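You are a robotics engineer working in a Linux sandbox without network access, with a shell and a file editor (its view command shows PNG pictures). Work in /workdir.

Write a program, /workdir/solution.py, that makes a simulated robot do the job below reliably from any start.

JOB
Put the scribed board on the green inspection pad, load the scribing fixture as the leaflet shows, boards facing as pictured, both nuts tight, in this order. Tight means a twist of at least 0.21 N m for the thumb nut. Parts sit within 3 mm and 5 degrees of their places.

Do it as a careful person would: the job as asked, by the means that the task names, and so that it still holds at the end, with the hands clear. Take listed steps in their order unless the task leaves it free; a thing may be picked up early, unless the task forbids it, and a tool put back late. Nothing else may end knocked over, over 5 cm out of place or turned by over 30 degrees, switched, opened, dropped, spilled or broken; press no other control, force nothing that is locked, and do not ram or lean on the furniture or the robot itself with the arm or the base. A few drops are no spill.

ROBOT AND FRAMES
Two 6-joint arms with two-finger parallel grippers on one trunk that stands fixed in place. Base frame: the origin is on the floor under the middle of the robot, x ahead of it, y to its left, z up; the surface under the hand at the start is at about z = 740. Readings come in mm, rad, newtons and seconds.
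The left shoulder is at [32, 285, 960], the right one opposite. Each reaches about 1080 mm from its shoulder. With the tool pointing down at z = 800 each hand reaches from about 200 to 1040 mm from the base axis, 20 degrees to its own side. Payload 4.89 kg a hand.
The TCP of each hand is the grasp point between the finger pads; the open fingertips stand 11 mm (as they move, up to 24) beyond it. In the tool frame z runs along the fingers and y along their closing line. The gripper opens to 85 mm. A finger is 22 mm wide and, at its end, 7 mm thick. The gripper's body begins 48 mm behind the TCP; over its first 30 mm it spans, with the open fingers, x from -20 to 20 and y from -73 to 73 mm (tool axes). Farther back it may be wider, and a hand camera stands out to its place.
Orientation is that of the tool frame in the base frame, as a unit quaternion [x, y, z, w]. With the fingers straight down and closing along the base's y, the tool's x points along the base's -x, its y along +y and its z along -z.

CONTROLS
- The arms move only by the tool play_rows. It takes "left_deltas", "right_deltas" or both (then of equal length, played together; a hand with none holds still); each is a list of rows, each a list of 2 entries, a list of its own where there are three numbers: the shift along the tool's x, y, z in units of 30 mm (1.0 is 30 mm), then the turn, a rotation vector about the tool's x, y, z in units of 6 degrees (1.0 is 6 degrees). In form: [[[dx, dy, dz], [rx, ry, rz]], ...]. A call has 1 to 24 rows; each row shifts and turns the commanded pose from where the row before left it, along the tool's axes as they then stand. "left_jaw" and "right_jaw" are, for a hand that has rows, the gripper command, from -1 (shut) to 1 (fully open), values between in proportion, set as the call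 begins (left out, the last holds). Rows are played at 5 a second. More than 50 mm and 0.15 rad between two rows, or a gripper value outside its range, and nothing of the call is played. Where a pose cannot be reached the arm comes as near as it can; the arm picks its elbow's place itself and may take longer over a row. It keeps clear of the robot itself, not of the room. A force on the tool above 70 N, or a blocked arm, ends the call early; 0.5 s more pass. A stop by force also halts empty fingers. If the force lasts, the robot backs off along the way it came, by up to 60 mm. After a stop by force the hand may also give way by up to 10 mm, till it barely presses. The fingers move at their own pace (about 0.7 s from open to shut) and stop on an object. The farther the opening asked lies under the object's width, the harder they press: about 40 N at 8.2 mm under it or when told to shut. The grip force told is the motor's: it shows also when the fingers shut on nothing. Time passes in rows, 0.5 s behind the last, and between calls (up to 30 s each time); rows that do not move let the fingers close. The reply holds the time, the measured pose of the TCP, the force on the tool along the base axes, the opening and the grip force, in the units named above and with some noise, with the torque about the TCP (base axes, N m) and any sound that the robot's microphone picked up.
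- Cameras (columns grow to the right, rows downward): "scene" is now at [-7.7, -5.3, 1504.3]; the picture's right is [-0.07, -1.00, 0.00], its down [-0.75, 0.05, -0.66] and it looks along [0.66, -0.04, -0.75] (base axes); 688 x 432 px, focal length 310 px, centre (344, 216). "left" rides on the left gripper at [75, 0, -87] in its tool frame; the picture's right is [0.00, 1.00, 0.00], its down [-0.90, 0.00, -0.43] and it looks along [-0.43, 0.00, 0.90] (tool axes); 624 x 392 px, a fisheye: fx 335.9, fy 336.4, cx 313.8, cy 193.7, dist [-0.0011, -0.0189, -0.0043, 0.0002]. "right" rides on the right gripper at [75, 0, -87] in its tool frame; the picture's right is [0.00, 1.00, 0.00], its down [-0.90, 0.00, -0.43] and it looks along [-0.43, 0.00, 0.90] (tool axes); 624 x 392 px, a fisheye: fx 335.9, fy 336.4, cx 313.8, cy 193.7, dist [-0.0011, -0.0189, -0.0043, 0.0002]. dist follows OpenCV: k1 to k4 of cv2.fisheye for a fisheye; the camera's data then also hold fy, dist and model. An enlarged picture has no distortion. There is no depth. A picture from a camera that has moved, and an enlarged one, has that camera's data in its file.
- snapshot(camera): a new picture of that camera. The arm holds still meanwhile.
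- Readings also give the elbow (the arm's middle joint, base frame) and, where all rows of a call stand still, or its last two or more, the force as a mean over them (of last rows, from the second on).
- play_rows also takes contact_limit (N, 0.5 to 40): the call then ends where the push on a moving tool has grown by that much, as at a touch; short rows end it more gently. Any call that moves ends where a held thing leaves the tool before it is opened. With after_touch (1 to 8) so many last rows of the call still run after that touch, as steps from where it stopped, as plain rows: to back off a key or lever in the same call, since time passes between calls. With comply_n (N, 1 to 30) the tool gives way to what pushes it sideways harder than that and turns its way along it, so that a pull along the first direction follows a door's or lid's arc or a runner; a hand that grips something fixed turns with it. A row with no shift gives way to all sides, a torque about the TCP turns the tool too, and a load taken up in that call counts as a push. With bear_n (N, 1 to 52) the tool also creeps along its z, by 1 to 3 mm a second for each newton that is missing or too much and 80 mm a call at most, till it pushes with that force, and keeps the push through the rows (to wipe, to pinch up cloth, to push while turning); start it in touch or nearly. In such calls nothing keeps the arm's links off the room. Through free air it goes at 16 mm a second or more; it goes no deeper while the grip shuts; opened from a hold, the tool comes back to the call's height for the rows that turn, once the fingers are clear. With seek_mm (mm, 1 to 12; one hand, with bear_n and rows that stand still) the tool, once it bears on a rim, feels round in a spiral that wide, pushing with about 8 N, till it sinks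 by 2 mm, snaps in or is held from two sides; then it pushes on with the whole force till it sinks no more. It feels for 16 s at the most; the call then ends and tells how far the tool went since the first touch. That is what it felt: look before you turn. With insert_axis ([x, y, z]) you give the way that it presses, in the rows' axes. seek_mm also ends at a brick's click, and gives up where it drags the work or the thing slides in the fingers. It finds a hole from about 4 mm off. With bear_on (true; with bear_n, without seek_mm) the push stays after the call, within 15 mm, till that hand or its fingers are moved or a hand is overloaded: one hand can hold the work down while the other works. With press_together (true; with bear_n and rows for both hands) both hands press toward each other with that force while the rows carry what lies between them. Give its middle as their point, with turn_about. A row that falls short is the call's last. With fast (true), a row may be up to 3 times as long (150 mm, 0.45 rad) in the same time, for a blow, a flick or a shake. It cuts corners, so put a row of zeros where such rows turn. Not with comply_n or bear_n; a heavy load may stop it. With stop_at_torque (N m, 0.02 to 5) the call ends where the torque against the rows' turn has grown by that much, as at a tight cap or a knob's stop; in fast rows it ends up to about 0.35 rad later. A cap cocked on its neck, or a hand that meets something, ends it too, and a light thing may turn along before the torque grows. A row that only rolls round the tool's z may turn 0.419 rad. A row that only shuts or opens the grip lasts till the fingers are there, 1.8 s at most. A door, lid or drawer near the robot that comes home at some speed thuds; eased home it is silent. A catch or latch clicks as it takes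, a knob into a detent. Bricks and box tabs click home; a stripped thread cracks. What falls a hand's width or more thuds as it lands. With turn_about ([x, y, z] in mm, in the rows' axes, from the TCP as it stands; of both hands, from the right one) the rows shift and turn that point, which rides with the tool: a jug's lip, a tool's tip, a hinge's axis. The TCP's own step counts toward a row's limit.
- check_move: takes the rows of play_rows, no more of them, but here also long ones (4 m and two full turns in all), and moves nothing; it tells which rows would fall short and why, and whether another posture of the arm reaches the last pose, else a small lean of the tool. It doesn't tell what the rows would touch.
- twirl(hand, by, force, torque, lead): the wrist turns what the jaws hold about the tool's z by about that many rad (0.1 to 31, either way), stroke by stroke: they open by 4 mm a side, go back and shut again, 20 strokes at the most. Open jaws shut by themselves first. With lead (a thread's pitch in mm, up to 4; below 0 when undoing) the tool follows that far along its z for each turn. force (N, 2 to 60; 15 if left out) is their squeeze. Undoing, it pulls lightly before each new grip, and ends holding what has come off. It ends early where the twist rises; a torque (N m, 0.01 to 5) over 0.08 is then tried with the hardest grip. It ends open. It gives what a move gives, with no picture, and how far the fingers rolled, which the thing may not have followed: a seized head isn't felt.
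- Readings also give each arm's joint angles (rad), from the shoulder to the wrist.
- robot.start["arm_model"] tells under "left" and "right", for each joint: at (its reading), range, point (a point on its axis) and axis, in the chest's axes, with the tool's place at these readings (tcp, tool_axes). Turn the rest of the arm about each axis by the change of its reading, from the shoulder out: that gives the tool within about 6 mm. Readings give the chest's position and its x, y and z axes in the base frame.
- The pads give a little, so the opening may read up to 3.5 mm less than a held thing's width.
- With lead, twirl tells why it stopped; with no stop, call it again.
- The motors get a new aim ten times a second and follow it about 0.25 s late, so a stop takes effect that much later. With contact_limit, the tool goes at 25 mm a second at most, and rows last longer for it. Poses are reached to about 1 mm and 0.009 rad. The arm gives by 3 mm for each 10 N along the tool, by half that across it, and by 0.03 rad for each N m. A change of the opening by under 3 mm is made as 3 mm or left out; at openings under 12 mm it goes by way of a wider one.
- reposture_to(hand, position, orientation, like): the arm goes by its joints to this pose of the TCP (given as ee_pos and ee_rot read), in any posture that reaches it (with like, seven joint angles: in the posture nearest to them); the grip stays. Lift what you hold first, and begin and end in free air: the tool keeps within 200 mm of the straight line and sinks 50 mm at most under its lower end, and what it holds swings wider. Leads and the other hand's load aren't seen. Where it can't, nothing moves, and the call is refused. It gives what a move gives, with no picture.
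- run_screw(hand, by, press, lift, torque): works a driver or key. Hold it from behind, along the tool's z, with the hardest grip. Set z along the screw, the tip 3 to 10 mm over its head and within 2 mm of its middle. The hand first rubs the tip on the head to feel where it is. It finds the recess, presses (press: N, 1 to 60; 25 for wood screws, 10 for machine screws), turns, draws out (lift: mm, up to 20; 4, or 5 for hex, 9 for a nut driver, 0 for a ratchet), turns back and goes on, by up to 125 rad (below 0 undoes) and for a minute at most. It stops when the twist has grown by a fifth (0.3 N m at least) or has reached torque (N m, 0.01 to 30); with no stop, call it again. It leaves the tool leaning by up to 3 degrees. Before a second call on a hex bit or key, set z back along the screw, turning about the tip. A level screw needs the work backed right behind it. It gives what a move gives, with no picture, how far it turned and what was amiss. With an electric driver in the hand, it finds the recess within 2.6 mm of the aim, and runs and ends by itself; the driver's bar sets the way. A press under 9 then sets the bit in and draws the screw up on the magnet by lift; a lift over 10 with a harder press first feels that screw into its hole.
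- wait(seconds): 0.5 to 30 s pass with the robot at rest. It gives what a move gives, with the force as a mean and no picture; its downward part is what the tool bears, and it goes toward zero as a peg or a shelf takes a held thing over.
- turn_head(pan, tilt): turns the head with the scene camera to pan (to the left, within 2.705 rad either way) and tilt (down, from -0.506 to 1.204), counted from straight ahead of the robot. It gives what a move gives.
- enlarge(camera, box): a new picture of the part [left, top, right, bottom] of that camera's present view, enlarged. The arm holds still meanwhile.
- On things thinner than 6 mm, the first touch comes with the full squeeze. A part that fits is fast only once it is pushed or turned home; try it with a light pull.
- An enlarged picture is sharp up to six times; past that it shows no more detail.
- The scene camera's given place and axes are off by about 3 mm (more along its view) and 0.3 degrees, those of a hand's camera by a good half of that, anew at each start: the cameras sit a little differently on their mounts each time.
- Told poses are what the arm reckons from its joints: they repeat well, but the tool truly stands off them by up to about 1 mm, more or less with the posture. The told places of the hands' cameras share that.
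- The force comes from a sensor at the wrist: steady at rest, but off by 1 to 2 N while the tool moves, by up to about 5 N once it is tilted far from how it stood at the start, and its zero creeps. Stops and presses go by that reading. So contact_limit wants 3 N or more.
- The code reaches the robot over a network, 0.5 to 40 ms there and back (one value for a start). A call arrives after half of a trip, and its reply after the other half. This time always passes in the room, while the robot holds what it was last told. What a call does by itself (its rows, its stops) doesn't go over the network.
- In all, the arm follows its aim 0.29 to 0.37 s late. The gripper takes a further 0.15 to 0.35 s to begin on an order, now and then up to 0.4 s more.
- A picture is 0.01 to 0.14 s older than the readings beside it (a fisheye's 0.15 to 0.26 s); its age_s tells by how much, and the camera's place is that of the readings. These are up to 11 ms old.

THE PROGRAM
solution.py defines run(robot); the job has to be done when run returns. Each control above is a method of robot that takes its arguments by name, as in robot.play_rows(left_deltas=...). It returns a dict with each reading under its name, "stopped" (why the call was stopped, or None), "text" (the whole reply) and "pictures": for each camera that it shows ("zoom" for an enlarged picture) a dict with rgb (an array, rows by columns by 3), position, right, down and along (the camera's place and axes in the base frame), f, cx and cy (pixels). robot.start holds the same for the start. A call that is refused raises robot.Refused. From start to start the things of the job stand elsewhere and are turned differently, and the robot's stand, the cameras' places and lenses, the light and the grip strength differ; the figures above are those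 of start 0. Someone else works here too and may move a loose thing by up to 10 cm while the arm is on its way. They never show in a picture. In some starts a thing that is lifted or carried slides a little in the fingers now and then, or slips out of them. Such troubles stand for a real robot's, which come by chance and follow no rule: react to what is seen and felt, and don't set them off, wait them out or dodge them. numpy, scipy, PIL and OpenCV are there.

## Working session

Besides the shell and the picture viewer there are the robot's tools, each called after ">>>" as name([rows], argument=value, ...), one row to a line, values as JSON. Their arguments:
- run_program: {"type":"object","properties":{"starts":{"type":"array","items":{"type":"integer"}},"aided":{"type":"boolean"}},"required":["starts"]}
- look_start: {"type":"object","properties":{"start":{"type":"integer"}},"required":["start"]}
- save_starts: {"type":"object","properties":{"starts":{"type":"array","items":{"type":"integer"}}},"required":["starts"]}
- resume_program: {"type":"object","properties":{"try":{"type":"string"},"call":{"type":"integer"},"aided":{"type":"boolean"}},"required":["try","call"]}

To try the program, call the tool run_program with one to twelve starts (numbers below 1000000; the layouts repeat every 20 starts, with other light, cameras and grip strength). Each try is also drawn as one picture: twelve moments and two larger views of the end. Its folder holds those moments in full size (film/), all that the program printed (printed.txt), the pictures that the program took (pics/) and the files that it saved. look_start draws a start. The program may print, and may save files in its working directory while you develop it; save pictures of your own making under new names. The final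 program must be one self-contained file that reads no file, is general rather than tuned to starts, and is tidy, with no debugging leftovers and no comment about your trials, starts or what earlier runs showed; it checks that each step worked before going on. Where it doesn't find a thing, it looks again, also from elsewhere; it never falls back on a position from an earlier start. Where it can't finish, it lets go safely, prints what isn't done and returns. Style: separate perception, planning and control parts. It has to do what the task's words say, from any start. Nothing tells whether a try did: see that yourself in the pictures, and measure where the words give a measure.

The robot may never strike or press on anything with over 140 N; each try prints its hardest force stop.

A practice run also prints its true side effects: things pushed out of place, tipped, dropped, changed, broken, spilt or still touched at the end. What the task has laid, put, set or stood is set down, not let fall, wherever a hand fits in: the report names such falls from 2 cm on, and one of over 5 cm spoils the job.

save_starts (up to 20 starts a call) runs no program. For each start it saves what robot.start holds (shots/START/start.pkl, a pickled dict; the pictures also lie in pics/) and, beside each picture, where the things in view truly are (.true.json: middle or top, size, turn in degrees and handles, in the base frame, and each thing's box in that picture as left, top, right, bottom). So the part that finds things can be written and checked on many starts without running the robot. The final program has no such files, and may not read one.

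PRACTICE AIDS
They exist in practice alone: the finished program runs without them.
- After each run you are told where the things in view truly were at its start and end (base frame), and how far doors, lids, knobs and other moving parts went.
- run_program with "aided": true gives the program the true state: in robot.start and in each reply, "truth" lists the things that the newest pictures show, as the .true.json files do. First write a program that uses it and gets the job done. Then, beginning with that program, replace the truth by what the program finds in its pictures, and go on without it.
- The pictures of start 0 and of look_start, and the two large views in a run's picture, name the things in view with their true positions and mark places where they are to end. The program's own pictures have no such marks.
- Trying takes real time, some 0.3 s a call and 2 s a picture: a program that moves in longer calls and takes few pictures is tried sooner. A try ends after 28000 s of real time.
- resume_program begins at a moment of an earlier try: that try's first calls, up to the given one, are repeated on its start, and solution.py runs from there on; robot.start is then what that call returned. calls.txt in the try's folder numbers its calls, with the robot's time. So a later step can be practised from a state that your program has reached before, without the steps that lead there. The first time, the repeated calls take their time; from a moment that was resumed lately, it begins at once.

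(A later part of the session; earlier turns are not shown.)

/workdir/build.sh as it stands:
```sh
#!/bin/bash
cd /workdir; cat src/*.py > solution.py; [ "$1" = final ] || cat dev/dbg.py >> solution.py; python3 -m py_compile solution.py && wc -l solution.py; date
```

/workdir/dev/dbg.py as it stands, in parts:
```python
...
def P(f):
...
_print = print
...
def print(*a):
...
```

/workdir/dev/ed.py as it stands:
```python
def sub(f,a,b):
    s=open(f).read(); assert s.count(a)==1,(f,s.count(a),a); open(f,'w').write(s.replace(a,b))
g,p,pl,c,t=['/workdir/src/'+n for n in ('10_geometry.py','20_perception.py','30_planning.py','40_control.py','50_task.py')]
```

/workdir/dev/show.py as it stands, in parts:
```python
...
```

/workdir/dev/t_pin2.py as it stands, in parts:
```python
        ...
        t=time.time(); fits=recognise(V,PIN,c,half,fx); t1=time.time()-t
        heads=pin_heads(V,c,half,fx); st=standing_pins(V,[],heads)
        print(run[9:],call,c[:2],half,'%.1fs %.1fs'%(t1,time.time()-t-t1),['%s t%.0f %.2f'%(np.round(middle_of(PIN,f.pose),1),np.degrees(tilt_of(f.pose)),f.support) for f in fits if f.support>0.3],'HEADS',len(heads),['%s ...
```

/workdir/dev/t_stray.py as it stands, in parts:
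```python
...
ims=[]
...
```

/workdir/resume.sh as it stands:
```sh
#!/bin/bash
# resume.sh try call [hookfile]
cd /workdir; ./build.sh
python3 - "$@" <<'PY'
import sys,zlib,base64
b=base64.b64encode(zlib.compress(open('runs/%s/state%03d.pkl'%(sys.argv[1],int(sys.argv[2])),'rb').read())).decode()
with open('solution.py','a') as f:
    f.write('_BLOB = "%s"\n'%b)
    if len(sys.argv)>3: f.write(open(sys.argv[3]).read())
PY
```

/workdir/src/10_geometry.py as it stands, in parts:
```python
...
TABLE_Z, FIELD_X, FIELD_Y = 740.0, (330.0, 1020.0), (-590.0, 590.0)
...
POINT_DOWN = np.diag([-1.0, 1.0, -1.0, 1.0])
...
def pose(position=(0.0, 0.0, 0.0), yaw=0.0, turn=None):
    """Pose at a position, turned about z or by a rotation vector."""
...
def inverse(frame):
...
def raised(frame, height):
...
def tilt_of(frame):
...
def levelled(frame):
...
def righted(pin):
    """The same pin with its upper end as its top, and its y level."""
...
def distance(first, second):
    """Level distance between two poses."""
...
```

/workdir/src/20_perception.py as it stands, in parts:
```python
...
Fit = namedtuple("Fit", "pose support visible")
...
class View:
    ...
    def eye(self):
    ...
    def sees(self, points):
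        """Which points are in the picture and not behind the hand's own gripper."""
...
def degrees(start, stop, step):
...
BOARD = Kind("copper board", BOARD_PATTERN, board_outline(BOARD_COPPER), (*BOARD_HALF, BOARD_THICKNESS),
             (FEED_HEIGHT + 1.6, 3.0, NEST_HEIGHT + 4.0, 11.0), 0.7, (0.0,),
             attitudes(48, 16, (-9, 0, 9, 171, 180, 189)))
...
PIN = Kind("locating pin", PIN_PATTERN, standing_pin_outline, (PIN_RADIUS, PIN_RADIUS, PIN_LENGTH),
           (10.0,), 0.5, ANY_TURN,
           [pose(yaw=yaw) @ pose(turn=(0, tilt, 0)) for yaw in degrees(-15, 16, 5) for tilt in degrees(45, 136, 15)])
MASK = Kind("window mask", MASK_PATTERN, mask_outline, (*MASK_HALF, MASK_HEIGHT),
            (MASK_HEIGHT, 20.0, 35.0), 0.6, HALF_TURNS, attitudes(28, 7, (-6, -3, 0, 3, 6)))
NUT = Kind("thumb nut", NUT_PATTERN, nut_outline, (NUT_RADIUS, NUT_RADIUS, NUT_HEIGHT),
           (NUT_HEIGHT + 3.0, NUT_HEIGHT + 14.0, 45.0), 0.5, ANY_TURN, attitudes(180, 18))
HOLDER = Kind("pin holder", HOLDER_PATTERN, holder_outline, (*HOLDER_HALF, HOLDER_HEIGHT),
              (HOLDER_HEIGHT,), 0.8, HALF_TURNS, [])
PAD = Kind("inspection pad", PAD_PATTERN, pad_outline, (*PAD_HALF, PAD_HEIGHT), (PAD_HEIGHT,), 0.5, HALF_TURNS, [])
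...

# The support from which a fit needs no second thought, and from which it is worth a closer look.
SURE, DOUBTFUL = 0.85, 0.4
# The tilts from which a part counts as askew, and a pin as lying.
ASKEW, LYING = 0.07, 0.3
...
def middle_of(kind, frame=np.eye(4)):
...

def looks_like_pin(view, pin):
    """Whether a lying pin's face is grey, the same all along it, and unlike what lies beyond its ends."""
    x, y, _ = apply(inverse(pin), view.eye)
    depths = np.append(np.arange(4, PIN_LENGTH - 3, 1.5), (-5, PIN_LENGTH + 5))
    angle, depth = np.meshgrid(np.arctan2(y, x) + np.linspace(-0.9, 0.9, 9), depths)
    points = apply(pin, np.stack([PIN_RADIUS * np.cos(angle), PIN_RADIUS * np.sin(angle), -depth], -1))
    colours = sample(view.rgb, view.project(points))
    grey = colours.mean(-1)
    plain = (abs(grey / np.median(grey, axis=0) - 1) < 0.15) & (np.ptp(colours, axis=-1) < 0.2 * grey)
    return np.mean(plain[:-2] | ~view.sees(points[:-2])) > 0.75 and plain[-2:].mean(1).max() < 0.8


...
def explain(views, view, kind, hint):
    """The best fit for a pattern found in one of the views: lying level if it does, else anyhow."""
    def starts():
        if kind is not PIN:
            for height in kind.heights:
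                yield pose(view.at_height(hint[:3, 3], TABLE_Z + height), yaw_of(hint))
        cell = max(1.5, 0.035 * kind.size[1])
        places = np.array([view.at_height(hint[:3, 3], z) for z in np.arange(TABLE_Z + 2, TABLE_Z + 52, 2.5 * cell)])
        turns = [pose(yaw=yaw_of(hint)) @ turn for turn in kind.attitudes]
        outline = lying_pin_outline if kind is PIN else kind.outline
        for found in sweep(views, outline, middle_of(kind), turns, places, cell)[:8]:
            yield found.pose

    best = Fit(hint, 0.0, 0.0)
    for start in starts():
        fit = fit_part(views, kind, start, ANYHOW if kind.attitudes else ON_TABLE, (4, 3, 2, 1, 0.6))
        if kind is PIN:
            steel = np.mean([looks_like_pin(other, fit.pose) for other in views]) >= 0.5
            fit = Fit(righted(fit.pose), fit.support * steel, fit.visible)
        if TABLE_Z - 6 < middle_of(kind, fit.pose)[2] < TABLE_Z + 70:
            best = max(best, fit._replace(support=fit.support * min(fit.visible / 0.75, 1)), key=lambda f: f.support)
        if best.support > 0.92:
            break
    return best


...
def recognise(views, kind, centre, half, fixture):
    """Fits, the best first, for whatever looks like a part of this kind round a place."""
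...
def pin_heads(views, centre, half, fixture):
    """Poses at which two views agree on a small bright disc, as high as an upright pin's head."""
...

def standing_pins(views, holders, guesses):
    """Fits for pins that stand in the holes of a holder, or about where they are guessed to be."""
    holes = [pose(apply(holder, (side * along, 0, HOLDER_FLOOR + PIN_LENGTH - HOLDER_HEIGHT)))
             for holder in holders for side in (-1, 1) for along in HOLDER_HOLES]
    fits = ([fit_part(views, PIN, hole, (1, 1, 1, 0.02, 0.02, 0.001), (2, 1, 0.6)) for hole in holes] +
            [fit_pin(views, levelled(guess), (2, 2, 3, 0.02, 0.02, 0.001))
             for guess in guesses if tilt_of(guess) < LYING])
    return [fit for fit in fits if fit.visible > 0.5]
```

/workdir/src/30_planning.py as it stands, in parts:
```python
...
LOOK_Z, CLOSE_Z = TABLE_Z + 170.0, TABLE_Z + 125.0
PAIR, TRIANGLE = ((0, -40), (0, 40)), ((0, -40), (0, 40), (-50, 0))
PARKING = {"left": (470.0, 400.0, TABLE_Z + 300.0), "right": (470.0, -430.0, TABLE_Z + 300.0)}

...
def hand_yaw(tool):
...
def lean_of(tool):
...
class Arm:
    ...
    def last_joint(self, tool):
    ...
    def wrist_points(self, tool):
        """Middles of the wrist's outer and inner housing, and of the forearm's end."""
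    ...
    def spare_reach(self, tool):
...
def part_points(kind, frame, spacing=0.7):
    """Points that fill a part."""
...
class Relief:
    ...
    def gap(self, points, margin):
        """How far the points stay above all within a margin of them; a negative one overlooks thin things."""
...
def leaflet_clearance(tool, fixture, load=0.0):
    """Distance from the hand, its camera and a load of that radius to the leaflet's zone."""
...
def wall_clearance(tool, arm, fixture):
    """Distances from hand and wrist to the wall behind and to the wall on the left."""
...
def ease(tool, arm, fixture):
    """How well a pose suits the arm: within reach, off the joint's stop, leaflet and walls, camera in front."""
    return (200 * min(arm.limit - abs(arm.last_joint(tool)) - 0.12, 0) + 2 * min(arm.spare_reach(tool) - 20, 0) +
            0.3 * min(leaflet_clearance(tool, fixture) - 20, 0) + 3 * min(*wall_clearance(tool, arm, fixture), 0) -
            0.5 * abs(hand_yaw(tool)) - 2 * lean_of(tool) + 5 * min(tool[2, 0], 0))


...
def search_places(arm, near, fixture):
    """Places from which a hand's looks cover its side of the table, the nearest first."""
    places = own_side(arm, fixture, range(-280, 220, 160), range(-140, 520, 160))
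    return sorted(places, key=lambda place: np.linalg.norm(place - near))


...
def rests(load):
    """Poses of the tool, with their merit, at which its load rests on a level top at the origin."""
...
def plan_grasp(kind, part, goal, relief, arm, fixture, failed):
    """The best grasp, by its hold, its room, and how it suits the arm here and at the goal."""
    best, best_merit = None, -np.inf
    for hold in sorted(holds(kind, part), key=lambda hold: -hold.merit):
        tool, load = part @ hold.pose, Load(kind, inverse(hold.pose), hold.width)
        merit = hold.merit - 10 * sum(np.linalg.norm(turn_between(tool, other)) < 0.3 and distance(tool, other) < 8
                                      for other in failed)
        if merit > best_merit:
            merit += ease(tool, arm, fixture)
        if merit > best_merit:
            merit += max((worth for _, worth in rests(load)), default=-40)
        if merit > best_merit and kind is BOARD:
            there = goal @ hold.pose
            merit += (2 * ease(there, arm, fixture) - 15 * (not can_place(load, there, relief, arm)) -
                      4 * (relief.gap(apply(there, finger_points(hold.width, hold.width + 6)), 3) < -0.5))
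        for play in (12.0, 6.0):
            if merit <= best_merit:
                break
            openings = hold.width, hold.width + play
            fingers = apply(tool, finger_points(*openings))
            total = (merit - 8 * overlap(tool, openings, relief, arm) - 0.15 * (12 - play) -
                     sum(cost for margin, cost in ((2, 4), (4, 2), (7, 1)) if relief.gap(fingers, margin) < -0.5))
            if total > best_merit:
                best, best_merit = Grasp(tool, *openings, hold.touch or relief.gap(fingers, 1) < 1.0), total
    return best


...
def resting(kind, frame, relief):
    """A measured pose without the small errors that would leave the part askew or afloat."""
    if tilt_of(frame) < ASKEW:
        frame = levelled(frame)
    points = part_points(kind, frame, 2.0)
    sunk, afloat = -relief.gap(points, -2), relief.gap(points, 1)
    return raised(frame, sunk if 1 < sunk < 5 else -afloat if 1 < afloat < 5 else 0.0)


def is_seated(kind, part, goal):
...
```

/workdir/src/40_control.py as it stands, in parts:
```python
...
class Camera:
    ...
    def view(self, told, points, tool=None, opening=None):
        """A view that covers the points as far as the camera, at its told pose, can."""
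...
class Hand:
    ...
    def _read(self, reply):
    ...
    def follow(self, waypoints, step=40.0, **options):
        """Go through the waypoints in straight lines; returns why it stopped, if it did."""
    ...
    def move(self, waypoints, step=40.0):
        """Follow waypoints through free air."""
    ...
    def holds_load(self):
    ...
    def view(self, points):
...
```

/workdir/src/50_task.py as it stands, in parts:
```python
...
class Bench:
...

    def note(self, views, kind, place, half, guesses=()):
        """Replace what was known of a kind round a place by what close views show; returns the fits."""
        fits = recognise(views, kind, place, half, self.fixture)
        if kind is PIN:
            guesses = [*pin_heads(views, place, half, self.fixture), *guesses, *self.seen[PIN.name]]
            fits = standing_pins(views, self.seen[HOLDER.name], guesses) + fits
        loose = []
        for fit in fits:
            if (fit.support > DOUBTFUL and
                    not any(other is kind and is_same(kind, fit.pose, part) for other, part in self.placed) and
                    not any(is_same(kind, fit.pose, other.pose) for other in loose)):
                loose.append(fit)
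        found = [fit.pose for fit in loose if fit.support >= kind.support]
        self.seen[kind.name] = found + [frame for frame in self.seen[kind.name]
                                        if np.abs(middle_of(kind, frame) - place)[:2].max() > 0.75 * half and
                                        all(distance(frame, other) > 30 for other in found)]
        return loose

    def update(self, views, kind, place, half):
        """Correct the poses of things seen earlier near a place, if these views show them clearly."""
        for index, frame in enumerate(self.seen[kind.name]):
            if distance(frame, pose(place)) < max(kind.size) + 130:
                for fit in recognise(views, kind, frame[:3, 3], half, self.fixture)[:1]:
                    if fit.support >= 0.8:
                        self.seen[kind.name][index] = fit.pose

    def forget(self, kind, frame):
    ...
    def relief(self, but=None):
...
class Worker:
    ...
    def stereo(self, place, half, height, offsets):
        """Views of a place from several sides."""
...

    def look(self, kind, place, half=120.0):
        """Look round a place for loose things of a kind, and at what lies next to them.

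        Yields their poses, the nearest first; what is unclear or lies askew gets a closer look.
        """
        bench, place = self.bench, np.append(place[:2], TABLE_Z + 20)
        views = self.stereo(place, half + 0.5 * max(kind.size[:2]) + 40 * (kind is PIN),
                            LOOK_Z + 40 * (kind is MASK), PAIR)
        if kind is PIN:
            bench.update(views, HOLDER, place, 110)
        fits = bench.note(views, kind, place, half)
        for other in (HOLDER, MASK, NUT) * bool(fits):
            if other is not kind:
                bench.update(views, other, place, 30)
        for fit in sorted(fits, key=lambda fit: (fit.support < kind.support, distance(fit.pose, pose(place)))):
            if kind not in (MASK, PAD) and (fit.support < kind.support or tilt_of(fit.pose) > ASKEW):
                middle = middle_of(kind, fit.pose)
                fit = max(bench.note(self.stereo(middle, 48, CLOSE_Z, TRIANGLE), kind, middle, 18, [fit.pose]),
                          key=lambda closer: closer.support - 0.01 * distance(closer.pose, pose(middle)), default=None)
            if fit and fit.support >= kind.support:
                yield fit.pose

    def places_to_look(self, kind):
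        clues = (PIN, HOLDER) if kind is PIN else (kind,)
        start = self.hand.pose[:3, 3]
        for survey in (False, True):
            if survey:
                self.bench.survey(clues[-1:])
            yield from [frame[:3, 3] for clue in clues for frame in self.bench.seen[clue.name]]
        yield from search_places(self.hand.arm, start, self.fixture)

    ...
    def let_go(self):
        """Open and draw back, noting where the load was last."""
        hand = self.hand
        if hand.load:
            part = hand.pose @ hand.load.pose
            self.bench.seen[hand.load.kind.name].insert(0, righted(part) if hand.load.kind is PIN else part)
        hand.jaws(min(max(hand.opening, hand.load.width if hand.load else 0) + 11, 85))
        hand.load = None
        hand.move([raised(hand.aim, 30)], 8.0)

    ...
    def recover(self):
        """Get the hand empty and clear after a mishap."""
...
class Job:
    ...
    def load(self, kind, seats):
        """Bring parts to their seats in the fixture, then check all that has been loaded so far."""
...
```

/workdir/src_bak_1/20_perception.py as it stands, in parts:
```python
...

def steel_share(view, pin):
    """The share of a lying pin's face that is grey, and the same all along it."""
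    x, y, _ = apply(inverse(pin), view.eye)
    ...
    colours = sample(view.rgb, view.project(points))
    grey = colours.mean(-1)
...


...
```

```bash
cd /workdir && python3 - <<'EOF'
exec(open('/workdir/dev/ed.py').read())
sub(p,'''def looks_like_pin(view, pin):
    """Whether a lying pin's face is grey, the same all along it, and unlike what lies beyond its ends."""''','''def steel_share(view, pin):
    """The share of a lying pin's face that is grey and the same all along it; none if it runs on past an end."""''')
sub(p,'''    return np.mean(plain[:-2] | ~view.sees(points[:-2])) > 0.75 and plain[-2:].mean(1).max() < 0.8''','''    return np.mean(plain[:-2] | ~view.sees(points[:-2])) * (plain[-2:].mean(1).max() < 0.8)''')
sub(p,'''            steel = np.mean([looks_like_pin(other, fit.pose) for other in views]) >= 0.5
''','''            steel = np.mean([steel_share(other, fit.pose) for other in views]) > 0.8
''')
sub(p,'''def standing_pins(views, holders, guesses):''','''def standing_pins(views, guesses, holders=()):''')
sub(p,'''    """Fits for pins that stand in the holes of a holder, or about where they are guessed to be."""''','''    """Fits for pins that stand about where they are guessed to be, or in the holes of a holder."""''')
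sub(p,'''    return [fit for fit in fits if fit.visible > 0.5]
''','''    return [fit for fit in fits if fit.visible > 0.5]


def scan(views, kind, centre, half, fixture, guesses=()):
    """Fits, the best first, for parts of a kind round a place, however they stand or lie."""
    fits = recognise(views, kind, centre, half, fixture)
    if kind is PIN:
        fits += standing_pins(views, [*guesses, *pin_heads(views, centre, half, fixture)])
    return sorted(fits, key=lambda fit: -fit.support)
''')
s=open(t).read()
a=s.index('    def note('); b=s.index('        loose = []')
s=s[:a]+'''    def note(self, kind, fits, place, half):
        """Replace what was known of a kind round a place by these fits; returns those of loose things."""
'''+s[b:]
a=s.index('    def look('); b=s.index('    def places_to_look')
s=s[:a]+'''    def look(self, kind, place, half=120.0):
        """Look round a place for loose things of a kind, and at what lies next to them.

        Yields their poses, the nearest first; what is unclear or lies askew gets a closer look.
        """
        bench, place = self.bench, np.append(place[:2], TABLE_Z + 20)
        views = self.stereo(place, half + 0.5 * max(kind.size[:2]) + 40 * (kind is PIN),
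                            LOOK_Z + 40 * (kind is MASK), PAIR)
        for other in (HOLDER, MASK, NUT):
            if other is not kind:
                bench.update(views, other, place, 110 if other is HOLDER else 30)
        if kind is PIN:
            fits = bench.note(PIN, standing_pins(views, bench.seen[PIN.name], bench.seen[HOLDER.name]), place, 0)
            yield from [fit.pose for fit in fits if fit.support >= PIN.support]
        fits = bench.note(kind, scan(views, kind, place, half, self.fixture), place, half)
        for fit in sorted(fits, key=lambda fit: (fit.support < kind.support,
                                                 distance(fit.pose, pose(place)) - 300 * min(fit.support, SURE))):
            if kind is PIN or kind not in (MASK, PAD) and (fit.support < kind.support or tilt_of(fit.pose) > ASKEW):
                fit = self.look_closer(kind, fit.pose)
            if fit and fit.support >= kind.support:
                yield fit.pose

    def look_closer(self, kind, rough):
        middle = middle_of(kind, rough)
        fits = scan(self.stereo(middle, 48, CLOSE_Z, TRIANGLE), kind, middle, 18, self.fixture, [rough])
        return max(self.bench.note(kind, fits, middle, 18), default=None,
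                   key=lambda fit: fit.support - 0.01 * np.linalg.norm(middle_of(kind, fit.pose) - middle))

'''+s[b:]
open(t,'w').write(s)
sub(t,'''        if hand.load:
            part = hand.pose @ hand.load.pose
            self.bench.seen[hand.load.kind.name].insert(0, righted(part) if hand.load.kind is PIN else part)
''','''        if hand.load:
            part = hand.pose @ hand.load.pose
            if not hand.holds_load():
                part = pose((*part[:2, 3], TABLE_Z))
            self.bench.seen[hand.load.kind.name].insert(0, righted(part) if hand.load.kind is PIN else part)
''')
EOF
sed -i 's/st=standing_pins(V,\[\],heads)/st=standing_pins(V,heads)/; s/f.support) for f in fits if f.support>0.3\]/f.support)+str(np.round([steel_share(v,f.pose) for v in V],2)) for f in fits if f.support>0.3]/' dev/t_pin2.py; python3 dev/t_pin2.py | sed 's/HEADS.*//'; python3 dev/t_stray.py pin | sed "s/, '0.00 d[0-9.]* t0'//g"
```

```text
start17 343 [ 632. -240.] 120.0 4.2s 0.1s ['[ 615.  -156.   760.5] t72 0.61[0.78 1.  ]', '[ 636.5 -161.   751.9] t44 0.57[0.7  0.92]'] 
start17 368 [645. -47.] 120.0 4.8s 2.3s ['[ 666.1 -154.3  744.3] t86 0.85[1. 1.]', '[743.3  14.4 766. ] t46 0.64[0.87 0.77]'] 
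start17 372 [ 667. -157.] 18.0 0.8s 0.0s ['[ 662.5 -152.   744.4] t87 0.74[0.94 0.99]'] 
start17 388 [ 621. -173.] 120.0 3.9s 1.7s ['[ 666.  -153.3  744.7] t90 0.85[1. 1.]', '[ 717.8 -120.4  748.7] t41 0.78[0.69 1.  ]'] 
start17 416 [ 721. -114.] 120.0 3.9s 3.8s ['[ 665.4 -153.7  743.6] t87 0.70[0.98 1.  ]'] 
start17 420 [ 662. -154.] 18.0 0.8s 0.0s ['[ 661.7 -151.6  746.4] t78 0.64[0.96 0.96]'] 
start17 436 [ 664. -132.] 120.0 4.4s 1.3s ['[ 665.6 -153.   744.9] t89 0.85[0.99 1.  ]'] 
start17 440 [ 663. -152.] 18.0 0.9s 0.0s ['[ 662.5 -151.6  743.8] t83 0.76[0.97 0.94]'] 
start7 491 [ 503. -149.] 120.0 2.5s 0.1s ['[524.1 -64.7 760.6] t64 0.61[0.67 0.95]', '[539.6 -75.7 760.2] t48 0.48[0.94 0.91]'] 
start7 516 [663. 193.] 120.0 4.8s 2.7s ['[622.6 149.4 744.7] t87 0.77[0.97 0.95]'] 
start7 520 [623. 150.] 18.0 0.8s 0.5s ['[619.6 150.7 742.7] t90 0.61[0.88 0.94]'] 
start7 536 [625. 172.] 120.0 3.7s 1.9s ['[618.1 150.5 746.5] t78 0.65[0.96 0.96]'] 
start7 540 [620. 151.] 18.0 0.8s 0.0s ['[620.  150.6 744.7] t90 0.61[0.95 0.86]'] 
start13 400 [ 509. -232.] 120.0 2.8s 0.1s ['[ 531.2 -151.2  758.7] t65 0.65[0.68 0.97]', '[ 541.6 -165.6  769.3] t42 0.65[0.98 0.81]'] 
start13 454 [ 552. -151.] 120.0 4.2s 0.7s ['[577.6 -57.4 748.5] t86 0.58[0.93 0.9 ]'] 
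start13 458 [578. -56.] 18.0 0.8s 0.0s ['[581.1 -55.8 746.4] t87 0.75[0.94 0.95]'] 
start10 431 [ 488. -233.] 120.0 4.2s 1.1s ['[ 492.9 -146.6  767.2] t42 0.51[0.83 0.87]'] 
start10 488 [ 524. -166.] 120.0 0.1s 0.6s [] 
start10 492 [ 506. -183.] 120.0 0.1s 0.5s [] 
start10 496 [ 485. -226.] 120.0 1.0s 0.1s [] 
start10 518 [590. -40.] 120.0 4.0s 1.9s [] 
start10 530 [430. -40.] 120.0 3.6s 0.5s [] 
start10 538 [ 590. -200.] 120.0 0.5s 0.2s ['[ 686.3 -126.4  768.7] t42 0.46[0.72 1.  ]'] 
017_start14/s335_pin.pkl [ 510. -135.  745.]
   4.5s ['0.82 d3.2 t89'] [-0.08 -0.35 -3.21]
   0.9s ['0.72 d2.9 t89'] [ 0.41  0.5  -2.82]
017_start14/s361_pin.pkl [573.  18. 754.]
   4.7s ['0.60 d2.7 t73'] [-0.07 -0.57 -2.67]
   0.9s ['0.73 d0.9 t71'] [-0.03 -0.2  -0.85]
018_start5/s349_pin.pkl [587.  -5. 759.]
   3.7s ['0.90 d3.9 t78'] [-1.34 -0.08 -3.7 ]
   0.8s ['0.84 d2.6 t87'] [-2.4   1.03 -0.23]
018_start5/s375_pin.pkl [ 627. -192.  745.]
   3.9s ['0.70 d186.8 t35', '0.69 d4.7 t83'] [-39.44 181.07  23.4 ]
   0.8s ['0.92 d1.9 t90'] [-0.64  0.59 -1.64]
```

```bash
cd /workdir && python3 - <<'EOF'
exec(open('/workdir/dev/ed.py').read())
sub(p,'''for other in views]) > 0.8
            fit = Fit(righted(fit.pose), fit.support * steel, fit.visible)''','''for other in views]) > 0.87
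            fit = Fit(righted(fit.pose), min(1.2 * fit.support, 1.0) * steel, fit.visible)''')
sub(t,'''                for fit in recognise(views, kind, frame[:3, 3], half, self.fixture)[:1]:
                    if fit.support >= 0.8:
                        self.seen[kind.name][index] = fit.pose
''','''                clear = [fit.pose for fit in recognise(views, kind, frame[:3, 3], half, self.fixture)
                         if fit.support >= CLEAR]
                self.seen[kind.name][index] = min(clear or [frame], key=lambda part: distance(part, frame))
''')
sub(p,'''# The support from which a fit needs no second thought, and from which it is worth a closer look.
SURE, DOUBTFUL = 0.85, 0.4''','''# The support from which a fit needs no second thought, overrides an earlier one, or is worth a closer look.
SURE, CLEAR, DOUBTFUL = 0.85, 0.8, 0.4''')
EOF
cat > hooks/rec.py <<'EOF'
def _HOOK(job):
    for w in (job.left, job.right):
        if w.hand.load: w.recover()
    job.loaded = [(k, s) for k, s in job.loaded if k is BOARD] if len(job.steps) == 4 else job.loaded
    job.steps = job.steps[:1]
EOF
./resume.sh 021_start17 356 hooks/rec.py
```

```text
2078 solution.py
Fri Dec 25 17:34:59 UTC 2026
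```

>>> resume_program(try="021_start17", call=356, aided=true)

```text
start 17: the program ran to its end; ended at 681 s after 118 calls; force stops 0; side effects: none; picture: runs/022_start17/film.png
truly, at the start (base frame, mm): scribed board middle [679.0, 30.0, 765.0], turned -90.0 degrees; green inspection pad top [565.0, 30.0, 742.0], turned 90.0 degrees; small copper board middle [757.0, 416.0, 759.0], turned -106.0 degrees; small copper board middle [738.0, 355.0, 759.0], turned 70.0 degrees; small copper board middle [718.0, 294.0, 759.0], turned -111.0 degrees; small copper board middle [689.0, 438.0, 759.0], turned 75.0 degrees; small copper board middle [669.0, 377.0, 759.0], turned -107.0 degrees; small copper board middle [649.0, 316.0, 759.0], turned 69.0 degrees; window mask middle [847.0, -331.0, 755.0], turned 138.0 degrees; locating pin middle [620.0, -172.0, 766.0], turned 102.0 degrees; locating pin middle [630.0, -216.0, 766.0], turned 102.0 degrees; thumb nut middle [538.0, -170.0, 747.0], turned 89.0 degrees; thumb nut middle [604.0, -56.0, 747.0], turned -163.0 degrees; pin holder middle [635.0, -242.0, 748.0], turned -78.0 degrees; feed plate middle [703.0, 366.0, 749.0], turned -108.0 degrees; leaflet middle [936.0, 84.0, 873.0], turned -90.0 degrees
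truly, at the end (base frame, mm): scribed board middle [565.0, 29.0, 743.0], turned -90.0 degrees; green inspection pad top [565.0, 30.0, 742.0], turned 90.0 degrees; small copper board middle [751.0, 30.0, 765.0], turned -90.0 degrees; small copper board middle [679.0, 30.0, 765.0], turned -90.0 degrees; small copper board middle [679.0, -34.0, 765.0], turned -90.0 degrees; small copper board middle [679.0, 94.0, 765.0], turned -90.0 degrees; small copper board middle [751.0, -34.0, 765.0], turned -90.0 degrees; small copper board middle [751.0, 94.0, 765.0], turned -90.0 degrees; window mask middle [847.0, -331.0, 755.0], turned 138.0 degrees; locating pin middle [663.0, 143.0, 776.0], turned 104.0 degrees; locating pin middle [767.0, -83.0, 776.0], turned -53.0 degrees; thumb nut middle [538.0, -170.0, 747.0], turned 89.0 degrees; thumb nut middle [604.0, -56.0, 747.0], turned -163.0 degrees; feed plate middle [703.0, 366.0, 749.0], turned -108.0 degrees; pin holder middle [635.0, -242.0, 748.0], turned -78.0 degrees; red board pack middle [625.0, -720.0, 750.0], turned -94.0 degrees
```

```bash
cd /workdir && python3 dev/show.py 022_start17 356 600 190 | grep -v "holder\|recognise nut\|recognise mask\|measure board"; ./resume.sh 021_start7 505 hooks/rec.py
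```

```text
#366 standing ['[621.2 -172.4 787.8|0.1 -0.2 0.0] 0.61', '[643.8 -45.0 738.1|-0.0 0.0 -180.0] 0.19', '[621.9 -174.5 785.3|-0.0 -0.2 0.0] 0.82'] [0.0, 0.0, 0.0, 0.61, 0.16, 0.15, 0.18, 0.18, 0.18,
#366 grasp locating pin [621.2 -172.4 787.8|0.0 0.0 0.0] -> [621.2 -172.4 792.0|0.0 0.0 0.0] dz 4.1 [10.0, 22.0, 0.0] ov -0.0 cpu 0.1
#370 measure pin [619.6 -172.3 787.7|-0.0 0.0 0.0] rel [-1.62 0.16 -0.14|-0.0 0.0 0.0] [0.86] tool [-2.15 0.30 -35.8|-0.0 0.1 -0.3] open 21.9
#375 feel False [-0.4 -0.3  0.  ] [ 0.2 -0.9  0.3]
#379 measure pin [619.7 -173.1 806.4|-0.1 0.1 0.3] rel [0.08 -0.47 0.42|-0.0 0.1 0.0] [0.8] tool [0.50 -0.29 -3.72|-0.1 0.2 0.0] open 9.6
#381 measure pin [661.6 142.0 823.3|0.0 0.2 0.3] rel [0.04 -0.40 0.65|-0.0 0.0 0.0] [0.78] tool [0.54 -0.69 -3.08|-0.2 0.2 0.0] open 9.6
#384 feel True [-0.8   0.1 14.6] [-0.3 -0.9  1.1]
#387 press (6,) {'comply_n': 2} [661.9 142.7 808.5|0.2 -0.2 0.2] [-2.1 -1.7  0.8]
#389 press (6,) {'comply_n': 2} [661.8 142.7 802.1|0.3 -0.5 0.2] [-1.1 -1.6  6.1]
#391 press (6,) {'seek_mm': 4} [661.9 143.3 800.9|0.1 -1.0 0.2] [-0.7 -6.6  5.1]
#392 measure pin [662.4 142.0 799.1|0.0 -0.8 0.2] rel [0.01 -0.53 1.30|0.1 0.0 -0.0] [0.42, 0.46, 0.43, 0.51, 0.49, 0.51, 0.4, 0.37, 0.48] tool [0.55 -1.22 -1.77|-0.1 0.2 -0.0] open 9.9
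#396 measure pin [663.3 142.5 797.6|-0.1 -0.0 0.1] rel [0.03 0.41 0.14|0.0 0.0 -0.0] [0.82] tool [1.80 -2.61 -31.0|-0.5 1.0 -0.1] open 20.7
#402 standing ['[630.4 -217.4 787.8|-0.0 0.1 -0.0] 0.09', '[621.2 -173.3 787.8|0.1 0.1 0.0] 0.18'] [0.0, 0.0, 0.09, 0.18]
#402 recognise pin [ 718. -109.] 120.0 [661.2 -175.1 746.1|0.0 88.5 -101.6] 0.93
#402 standing ['[673.2 -34.1 788.9|0.0 -0.1 0.0] 0.37', '[671.7 -45.6 795.2|0.0 -0.0 0.0] 0.37', '[669.4 -48.3 813.6|0.1 0.0 -0.0] 0.39', '[734.4 -45.2 794.9|0.0 0.0 -0.0] 0.45', '[672.2 1.68 791
#408 recognise pin [ 666. -154.] 18 [667.3 -130.6 743.0|0.0 89.9 78.4] 0.94
#408 grasp locating pin [667.3 -130.6 745.0|0.0 89.9 78.4] -> [665.1 -141.1 767.4|0.0 44.9 78.4] dz 22.3 [10.0, 16.0, 1.0] ov -0.0 cpu 0.8
#412 measure pin [666.8 -130.8 745.0|0.0 89.9 78.3] rel [0.02 0.46 -0.29|0.0 -0.0 0.0] [0.77] tool [33.1 -0.87 -20.5|-0.4 45.2 -0.3] open 16.5
#416 feel False [0.1 0.2 0.1] [-1.2 -1.1 -0.7]
#417 feel True [0.2 0.5 1.2] [-0.6 -0.4  0.1]
#423 feel True [ 0.2  0.2 11.0] [-0.5 -2.2  2.1]
#432 standing ['[640.8 -269.6 787.9|0.0 0.0 -0.0] 0.15', '[650.3 -313.3 788.1|0.0 0.0 0.0] 0.17', '[629.6 -216.5 787.9|0.0 0.0 -0.0] 0.17', '[537.2 -251.7 782.1|-0.0 -0.1 88.1] 0.61'] [0.15, 0.17
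#432 grasp locating pin [537.2 -251.7 784.0|0.0 0.0 88.1] -> [537.2 -251.7 788.1|0.0 0.0 -1.9] dz 4.1 [10.0, 22.0, 0.0] ov -0.0 cpu 0.2
#436 measure pin [536.9 -251.4 783.8|0.0 0.0 88.1] rel [0.31 0.30 -0.12|0.0 0.0 0.0] [0.89] tool [0.30 1.12 -35.6|-0.1 0.1 89.9] open 22.5
#439 feel False [0.2 0.0 0.5] [ 0.7 -0.8  0.6]
#443 measure pin [536.5 -251.6 800.7|0.0 0.0 -2.1] rel [0.03 -0.26 -0.30|0.0 0.0 -0.0] [0.92] tool [-0.19 -0.30 -5.02|-0.1 -0.1 -0.0] open 9.9
#445 measure pin [767.8 -84.7 821.8|-0.1 0.1 -0.5] rel [0.04 -0.53 -0.57|-0.1 0.0 0.0] [0.77] tool [-0.15 -0.83 -5.59|-0.1 -0.1 -0.0] open 9.9
#450 feel False [-0.2 -0.2   0.7 ] [ 0.5 -0.6  2.8]
#452 measure pin [767.4 -83.5 797.2|-0.2 0.1 0.1] rel [0.05 0.40 0.25|-0.1 0.0 -0.0] [0.82] tool [-0.10 -0.43 -5.33|-0.2 -0.1 -0.0] open 9.9
#456 measure pin [767.5 -83.4 796.8|-0.1 -0.0 0.1] rel [-0.18 0.27 -1.01|-0.0 0.0 0.0] [0.86] tool [-0.16 -0.25 -34.3|-0.1 -0.2 -0.0] open 20.7
#457 measure pin [767.5 -83.4 796.8|-0.1 -0.0 0.1] rel [-0.18 0.27 -0.95|-0.0 0.0 0.0] [0.88] tool [-0.17 -0.25 -34.2|-0.1 -0.2 -0.0] open 20.7
#459 measure pin [663.1 142.7 796.5|-0.0 -0.1 0.1] rel [-0.16 0.57 -0.93|0.1 -0.0 0.0] [0.88] tool [1.72 0.19 -59.6|-0.0 -0.3 -0.0] open 20.7
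2078 solution.py
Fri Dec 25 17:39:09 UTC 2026
```

>>> resume_program(try="021_start7", call=505, aided=true)

```text
start 7: the program ran to its end; ended at 787 s after 48 calls; force stops 0; side effects: none; picture: runs/023_start7/film.png
truly, at the start (base frame, mm): scribed board middle [679.0, 80.0, 765.0], turned -90.0 degrees; green inspection pad top [565.0, 80.0, 742.0], turned 90.0 degrees; small copper board middle [621.0, 441.0, 759.0], turned -62.0 degrees; small copper board middle [649.0, 384.0, 759.0], turned 114.0 degrees; small copper board middle [677.0, 326.0, 759.0], turned -67.0 degrees; small copper board middle [556.0, 410.0, 759.0], turned 119.0 degrees; small copper board middle [584.0, 352.0, 759.0], turned -63.0 degrees; small copper board middle [612.0, 295.0, 759.0], turned 113.0 degrees; window mask middle [805.0, -306.0, 755.0], turned 90.0 degrees; locating pin middle [522.0, -81.0, 766.0], turned 75.0 degrees; locating pin middle [511.0, -125.0, 766.0], turned 75.0 degrees; thumb nut middle [694.0, -78.0, 747.0], turned -117.0 degrees; thumb nut middle [673.0, -297.0, 747.0], turned -16.0 degrees; pin holder middle [504.0, -151.0, 748.0], turned -105.0 degrees; feed plate middle [617.0, 368.0, 749.0], turned -64.0 degrees
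truly, at the end (base frame, mm): scribed board middle [565.0, 80.0, 743.0], turned 91.0 degrees; green inspection pad top [565.0, 80.0, 742.0], turned 90.0 degrees; small copper board middle [679.0, 144.0, 765.0], turned -90.0 degrees; small copper board middle [751.0, 80.0, 765.0], turned -90.0 degrees; small copper board middle [679.0, 80.0, 765.0], turned -90.0 degrees; small copper board middle [751.0, 16.0, 765.0], turned -90.0 degrees; small copper board middle [751.0, 144.0, 765.0], turned -90.0 degrees; small copper board middle [679.0, 16.0, 765.0], turned -90.0 degrees; window mask middle [805.0, -306.0, 755.0], turned 90.0 degrees; locating pin middle [522.0, -81.0, 766.0], turned 75.0 degrees; locating pin middle [620.0, 151.0, 745.0], turned -10.0 degrees; thumb nut middle [694.0, -78.0, 747.0], turned -117.0 degrees; thumb nut middle [673.0, -297.0, 747.0], turned -16.0 degrees; feed plate middle [616.0, 367.0, 749.0], turned -64.0 degrees; pin holder middle [504.0, -151.0, 748.0], turned -105.0 degrees; red board pack middle [625.0, -670.0, 750.0], turned -94.0 degrees
#524 Trying again: the right hand did not arrive: out of reach
#528 Trying again: the right hand did not arrive: out of reach
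#532 Trying again: the right hand did not arrive: out of reach
#536 Trying again: the right hand did not arrive: out of reach
#540 Trying again: the right hand did not arrive: out of reach
#544 Trying again: the right hand did not arrive: out of reach
#548 Trying again: the right hand did not arrive: out of reach
#552 Trying again: the right hand did not arrive: out of reach
#552 Stopped: the right hand did not arrive: out of reach. Not done: two pins in the bushes.
```

```bash
cd /workdir && python3 dev/show.py 023_start7 505 535 250 | grep -v "holder\|recognise nut\|recognise mask\|measure board"; sed -n 520,528p runs/023_start7/calls.txt | cut -c1-400; ls runs/023_start7 | head -50 | tr '\n' ' '
```

```text
#515 standing ['[663.5 193.0 740.9|0.0 -0.1 180.0] 0.42'] [0.0, 0.0, 0.0, 0.0, 0.42, 0.41, 0.42, 0.41, 0.36, 0.43, 0.35, 0.33, 0.38, 0.39, 0.4, 0.4, 0.41, 0.39, 0.41, 0.39, 0.38, 0.32, 0.22, 0.24, 0.42, 0.26, 0.39, 0.38, 0.34, 0.27, 0.36, 0.0, 0.0, 0.0, 0
#515 recognise pin [663. 193.] 120.0 [614.6 127.5 743.5|0.0 79.4 -102.1] 0.55
#515 standing ['[724.6 151.5 798.1|0.0 0.1 -0.0] 0.44', '[663.4 94.0 795.5|-0.0 0.0 -0.0] 0.43', '[662.0 152.1 799.9|0.1 0.0 -0.0] 0.38', '[725.6 95.3 796.7|-0.1 0.0 -0.0] 0.49'] [0.39, 0.41, 0.37, 0.37, 0.37, 0.35, 0.41, 0.41, 0.44, 0.34, 0.25, 0.34, 0.3
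#521 recognise pin [619. 149.] 18 [624.5 172.6 743.2|0.0 87.3 81.5] 0.60
#521 grasp locating pin [624.5 172.6 747.0|0.0 87.3 81.5] -> [611.1 163.9 767.3|31.0 -24.3 -107.4] dz 20.2 [10.0, 16.0, 1.0] ov 3.7 cpu 1.5
#524 PRINT Trying again: the right hand did not arrive: out of reach
#528 PRINT Trying again: the right hand did not arrive: out of reach
#532 PRINT Trying again: the right hand did not arrive: out of reach
520 741.7 s play_rows
521 741.7 s enlarge
522 746.6 s play_rows
523 747.6 s wait
524 752.1 s play_rows
525 753.1 s wait
526 754.5 s play_rows
527 755.5 s wait
528 756.4 s play_rows
calls.txt d515_r0_pin.jpg d515_r0_pin.pkl d515_r0_standing.jpg d515_r0_standing.pkl d515_r1_pin.jpg d515_r1_pin.pkl d515_r1_standing.jpg d515_r1_standing.pkl d521_r0_pin.jpg d521_r0_pin.pkl d521_r0_standing.jpg d521_r0_standing.pkl d521_r1_pin.jpg d521_r1_pin.pkl d521_r1_standing.jpg d521_r1_standing.pkl d521_r2_pin.jpg d521_r2_pin.pkl d521_r2_standing.jpg d521_r2_standing.pkl film film.png log.txt pics printed.txt solution.py state505.pkl state509.pkl state524.pkl state528.pkl state532.pkl state536.pkl state540.pkl state544.pkl state548.pkl 
```

```bash
cd /workdir && cat > hooks/probe.py <<'EOF'
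def _HOOK(job):
    h = job.right.hand; r = h.robot
    x = r.wait(seconds=0.5); _print(x["text"][:1500])
    h._read(x); h.aim = h.pose
    _print(P(h.pose @ POINT_DOWN), h.arm.last_joint(h.pose), h.arm.wrist_points(h.pose), h.arm.spare_reach(h.pose))
    _print(r.start["arm_model"]["right"]["range"] if "arm_model" in r.start else vars(h.arm))
    d = inverse(h.pose) @ raised(h.pose, 30)
    _print(r._r.check_move(right_deltas=[[(d[:3, 3] / 30).tolist(), [0, 0, 0]]])["text"][:800])
    job.steps = []
EOF
./resume.sh 023_start7 524 hooks/probe.py; python3 - <<'EOF'
import pickle
d=pickle.load(open('/workdir/shots/7/start.pkl','rb'))
import numpy as np
for k,v in d['arm_model']['right'].items(): print(k,np.round(v,2).tolist())
EOF
```

```text
2078 solution.py
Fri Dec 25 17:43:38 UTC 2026
at [0.25, 0.12, 0.0, 1.72, 1.84, 1.57, 0.25]
range [[-2.97, 2.97], [-1.66, 1.95], [0.0, 0.0], [0.03, 2.86], [-1.15, 4.76], [-2.97, 2.97], [-3.05, 3.05]]
point [[60.0, -420.0, 0.0], [25.4, -286.4, 0.0], [25.4, -286.4, 0.0], [107.5, -400.5, 421.9], [472.9, -305.8, 316.3], [441.1, -182.8, 316.3], [537.9, -157.8, 216.3]]
axis [[0.0, 0.0, 1.0], [-0.25, 0.97, 0.0], [0.0, 0.0, 0.0], [-0.25, 0.97, 0.0], [0.25, -0.97, 0.0], [-0.97, -0.25, -0.0], [0.0, 0.0, -1.0]]Traceback (most recent call last):
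  File "<stdin>", line 4, in <module>
    return _wrapfunc(a, 'round', decimals=decimals, out=out)
    return _wrapit(obj, method, *args, **kwds)
    result = getattr(arr, method)(*args, **kwds)
numpy._core._exceptions._UFuncOutputCastingError: Cannot cast ufunc 'multiply' output from dtype('float64') to dtype('bool') with casting rule 'same_kind'
```

>>> resume_program(try="023_start7", call=524, aided=true)

```text
start 7: the program ran to its end; ended at 758 s after 3 calls; force stops 0; side effects: none; picture: runs/024_start7/film.png
truly, at the start (base frame, mm): scribed board middle [679.0, 80.0, 765.0], turned -90.0 degrees; green inspection pad top [565.0, 80.0, 742.0], turned 90.0 degrees; small copper board middle [621.0, 441.0, 759.0], turned -62.0 degrees; small copper board middle [649.0, 384.0, 759.0], turned 114.0 degrees; small copper board middle [677.0, 326.0, 759.0], turned -67.0 degrees; small copper board middle [556.0, 410.0, 759.0], turned 119.0 degrees; small copper board middle [584.0, 352.0, 759.0], turned -63.0 degrees; small copper board middle [612.0, 295.0, 759.0], turned 113.0 degrees; window mask middle [805.0, -306.0, 755.0], turned 90.0 degrees; locating pin middle [522.0, -81.0, 766.0], turned 75.0 degrees; locating pin middle [511.0, -125.0, 766.0], turned 75.0 degrees; thumb nut middle [694.0, -78.0, 747.0], turned -117.0 degrees; thumb nut middle [673.0, -297.0, 747.0], turned -16.0 degrees; pin holder middle [504.0, -151.0, 748.0], turned -105.0 degrees; feed plate middle [617.0, 368.0, 749.0], turned -64.0 degrees
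truly, at the end (base frame, mm): scribed board middle [565.0, 80.0, 743.0], turned 91.0 degrees; green inspection pad top [565.0, 80.0, 742.0], turned 90.0 degrees; small copper board middle [679.0, 144.0, 765.0], turned -90.0 degrees; small copper board middle [751.0, 80.0, 765.0], turned -90.0 degrees; small copper board middle [679.0, 80.0, 765.0], turned -90.0 degrees; small copper board middle [751.0, 16.0, 765.0], turned -90.0 degrees; small copper board middle [751.0, 144.0, 765.0], turned -90.0 degrees; small copper board middle [679.0, 16.0, 765.0], turned -90.0 degrees; window mask middle [805.0, -306.0, 755.0], turned 90.0 degrees; locating pin middle [522.0, -81.0, 766.0], turned 75.0 degrees; locating pin middle [620.0, 151.0, 745.0], turned -10.0 degrees; thumb nut middle [694.0, -78.0, 747.0], turned -117.0 degrees; thumb nut middle [673.0, -297.0, 747.0], turned -16.0 degrees; feed plate middle [616.0, 367.0, 749.0], turned -64.0 degrees; pin holder middle [504.0, -151.0, 748.0], turned -105.0 degrees; red board pack middle [625.0, -670.0, 750.0], turned -94.0 degrees
time_s: 753.1
left_ee_pos: [469.7, 400.1, 1039.6]
left_ee_rot: [-0.001, 1.0, 0.001, 0.0]
left_wrist_force: [-0.2, 0.9, -0.1]
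left_mean force: [-0.1, 0.85, 0.02]
left_torque: [-0.14, -0.02, 0.0]
left_opening: 65.1
left_grasp_force: 0.1
left_joint angles: [-0.283, -0.22, 0.0, 2.032, 1.81, 1.573, -0.283]
left_elbow: [-26.9, 386.9, 1374.9]
right_ee_pos: [595.2, 166.0, 850.7]
right_ee_rot: [0.739, 0.591, 0.003, 0.323]
right_wrist_force: [0.8, -0.1, 0.6]
right_mean force: [0.9, -0.31, 0.71]
right_torque: [0.0, 0.04, -0.02]
right_opening: 15.5
right_grasp_force: 0.0
right_joint angles: [0.846, 0.981, 0.0, 0.962, 1.815, 2.218, 2.681]
right_elbow: [289.0, -151.0, 1196.9]
chest position: [-0.0, 0.1, 960.2]
chest axes: [[1.0, 0.0, 0.0], [0.0, 1.0, 0.0], [0.0, 0.0, 1.0]]
head pan, tilt: [0.002, 0.848]
[595.20 166.00 850.70|29.7 -23.3 -102.7] 2.6798414376842006 [[ 501.7   280.71 1042.2 ]
 [ 435.86  206.41 1054.57]
 [ 536.18  117.52 1054.57]] 91.30760459927387
[[-2.96706, 2.96706], [-1.65806, 1.95477], [0.0, 0.0], [0.03491, 2.86234], [-1.15192, 4.76475], [-2.96706, 2.96706], [-3.05433, 3.05433]]
right hand would fall short: row 1 (row 1: the arm would meet the other arm; short by 29.0 mm and 0.0 rad; no clear posture reaches the last pose from here; it does with the tool turned by [0.209, 0.14, 0.017] rad about the base axes)
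```

```bash
cd /workdir && python3 - <<'EOF'
exec(open('/workdir/dev/ed.py').read())
sub(pl,'''PARKING = {"left": (470.0, 400.0, TABLE_Z + 300.0), "right": (470.0, -430.0, TABLE_Z + 300.0)}''',
'''PARKING = {"left": (440.0, 400.0, TABLE_Z + 360.0), "right": (440.0, -430.0, TABLE_Z + 360.0)}''')
sub(pl,'''    """How well a pose suits the arm: within reach, off the joint's stop, leaflet and walls, camera in front."""
    return (200 * min(arm.limit - abs(arm.last_joint(tool)) - 0.12, 0) + 2 * min(arm.spare_reach(tool) - 20, 0) +
            0.3 * min(leaflet_clearance(tool, fixture) - 20, 0) + 3 * min(*wall_clearance(tool, arm, fixture), 0) -
            0.5 * abs(hand_yaw(tool)) - 2 * lean_of(tool) + 5 * min(tool[2, 0], 0))
''','''    """How well a pose suits the arm: each margin that it lacks counts against it, and so do turn and lean."""
    other_hand = PARKING["right" if arm.base[1] > 0 else "left"]
    margins = [(200, arm.limit - abs(arm.last_joint(tool)) - 0.12),
               (2, arm.spare_reach(tool) - 20),
               (0.3, leaflet_clearance(tool, fixture) - 20),
               (3, wall_clearance(tool, arm, fixture).min()),
               (1, np.linalg.norm((arm.wrist_points(tool) - other_hand)[:, :2], axis=1).min() - 210),
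               (5, tool[2, 0])]
    return sum(weight * min(margin, 0) for weight, margin in margins) - 0.5 * abs(hand_yaw(tool)) - 2 * lean_of(tool)
''')
sub(pl,'range(-140, 520, 160)','range(-110, 550, 160)')
sub(pl,'rests(load)), default=-40)','rests(load)), default=-30)')
sub(pl,'total = (merit - 8 * overlap','total = (merit - 12 * overlap')
sub(pl,'''    if tilt_of(frame) < ASKEW:
        frame = levelled(frame)
''','''    if tilt_of(frame) < ASKEW:
        frame = levelled(frame)
    elif kind is PIN and tilt_of(frame) > LYING:
        middle = pose(middle_of(PIN))
        rocked = [frame @ middle @ pose(turn=(0, angle, 0)) @ inverse(middle) for angle in degrees(-10, 11, 1)]
        frame = max(rocked, key=lambda pin: relief.gap(part_points(PIN, pin, 2.0), -1) - 2 * abs(pin[2, 2] - frame[2, 2]))
''')
sub(pl,'''    return raised(frame, sunk if 1 < sunk < 5 else -afloat if 1 < afloat < 5 else 0.0)''','''    least = 0.2 if kind is PIN else 1.0
    return raised(frame, sunk if least < sunk < 5 else -afloat if least < afloat < 5 else 0.0)''')
sub(t,'''        hand.load = None
        hand.move([raised(hand.aim, 30)], 8.0)''','''        hand.load = None
        hand.follow([raised(hand.aim, 30)], 8.0)''')
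EOF
grep -n "def disc_points" -A3 src/30_planning.py; python3 - <<'EOF'
exec(open('/workdir/dev/off.py').read())
pts=part_points(PIN,np.eye(4),2.0); print(np.hypot(pts[:,0],pts[:,1]).max(), pts[:,0].max(), len(pts))
EOF
```

```text
75:def disc_points(radius, top, centre=(0.0, 0.0), spacing=0.7):
76-    points = slab_points((radius, radius), top, centre, spacing)
77-    return points[np.linalg.norm(points[:, :2] - centre, axis=1) <= radius + spacing / 2]
78-
5.270462766947299 5.0 888
```

```bash
cd /workdir && ./resume.sh 021_start7 505 hooks/rec.py
```

```text
2088 solution.py
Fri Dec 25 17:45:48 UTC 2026
```

>>> resume_program(try="021_start7", call=505, aided=true)

```text
start 7: the program ran to its end; ended at 933 s after 140 calls; force stops 0; side effects: none; picture: runs/025_start7/film.png
truly, at the start (base frame, mm): scribed board middle [679.0, 80.0, 765.0], turned -90.0 degrees; green inspection pad top [565.0, 80.0, 742.0], turned 90.0 degrees; small copper board middle [621.0, 441.0, 759.0], turned -62.0 degrees; small copper board middle [649.0, 384.0, 759.0], turned 114.0 degrees; small copper board middle [677.0, 326.0, 759.0], turned -67.0 degrees; small copper board middle [556.0, 410.0, 759.0], turned 119.0 degrees; small copper board middle [584.0, 352.0, 759.0], turned -63.0 degrees; small copper board middle [612.0, 295.0, 759.0], turned 113.0 degrees; window mask middle [805.0, -306.0, 755.0], turned 90.0 degrees; locating pin middle [522.0, -81.0, 766.0], turned 75.0 degrees; locating pin middle [511.0, -125.0, 766.0], turned 75.0 degrees; thumb nut middle [694.0, -78.0, 747.0], turned -117.0 degrees; thumb nut middle [673.0, -297.0, 747.0], turned -16.0 degrees; pin holder middle [504.0, -151.0, 748.0], turned -105.0 degrees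; feed plate middle [617.0, 368.0, 749.0], turned -64.0 degrees
truly, at the end (base frame, mm): scribed board middle [565.0, 80.0, 743.0], turned 91.0 degrees; green inspection pad top [565.0, 80.0, 742.0], turned 90.0 degrees; small copper board middle [679.0, 144.0, 765.0], turned -90.0 degrees; small copper board middle [751.0, 80.0, 765.0], turned -90.0 degrees; small copper board middle [679.0, 80.0, 765.0], turned -90.0 degrees; small copper board middle [751.0, 16.0, 765.0], turned -90.0 degrees; small copper board middle [751.0, 144.0, 765.0], turned -90.0 degrees; small copper board middle [679.0, 16.0, 765.0], turned -90.0 degrees; window mask middle [805.0, -306.0, 755.0], turned 90.0 degrees; locating pin middle [663.0, 193.0, 776.0], turned 84.0 degrees; locating pin middle [767.0, -33.0, 776.0], turned -106.0 degrees; thumb nut middle [694.0, -78.0, 747.0], turned -117.0 degrees; thumb nut middle [673.0, -297.0, 747.0], turned -16.0 degrees; feed plate middle [616.0, 367.0, 749.0], turned -64.0 degrees
```

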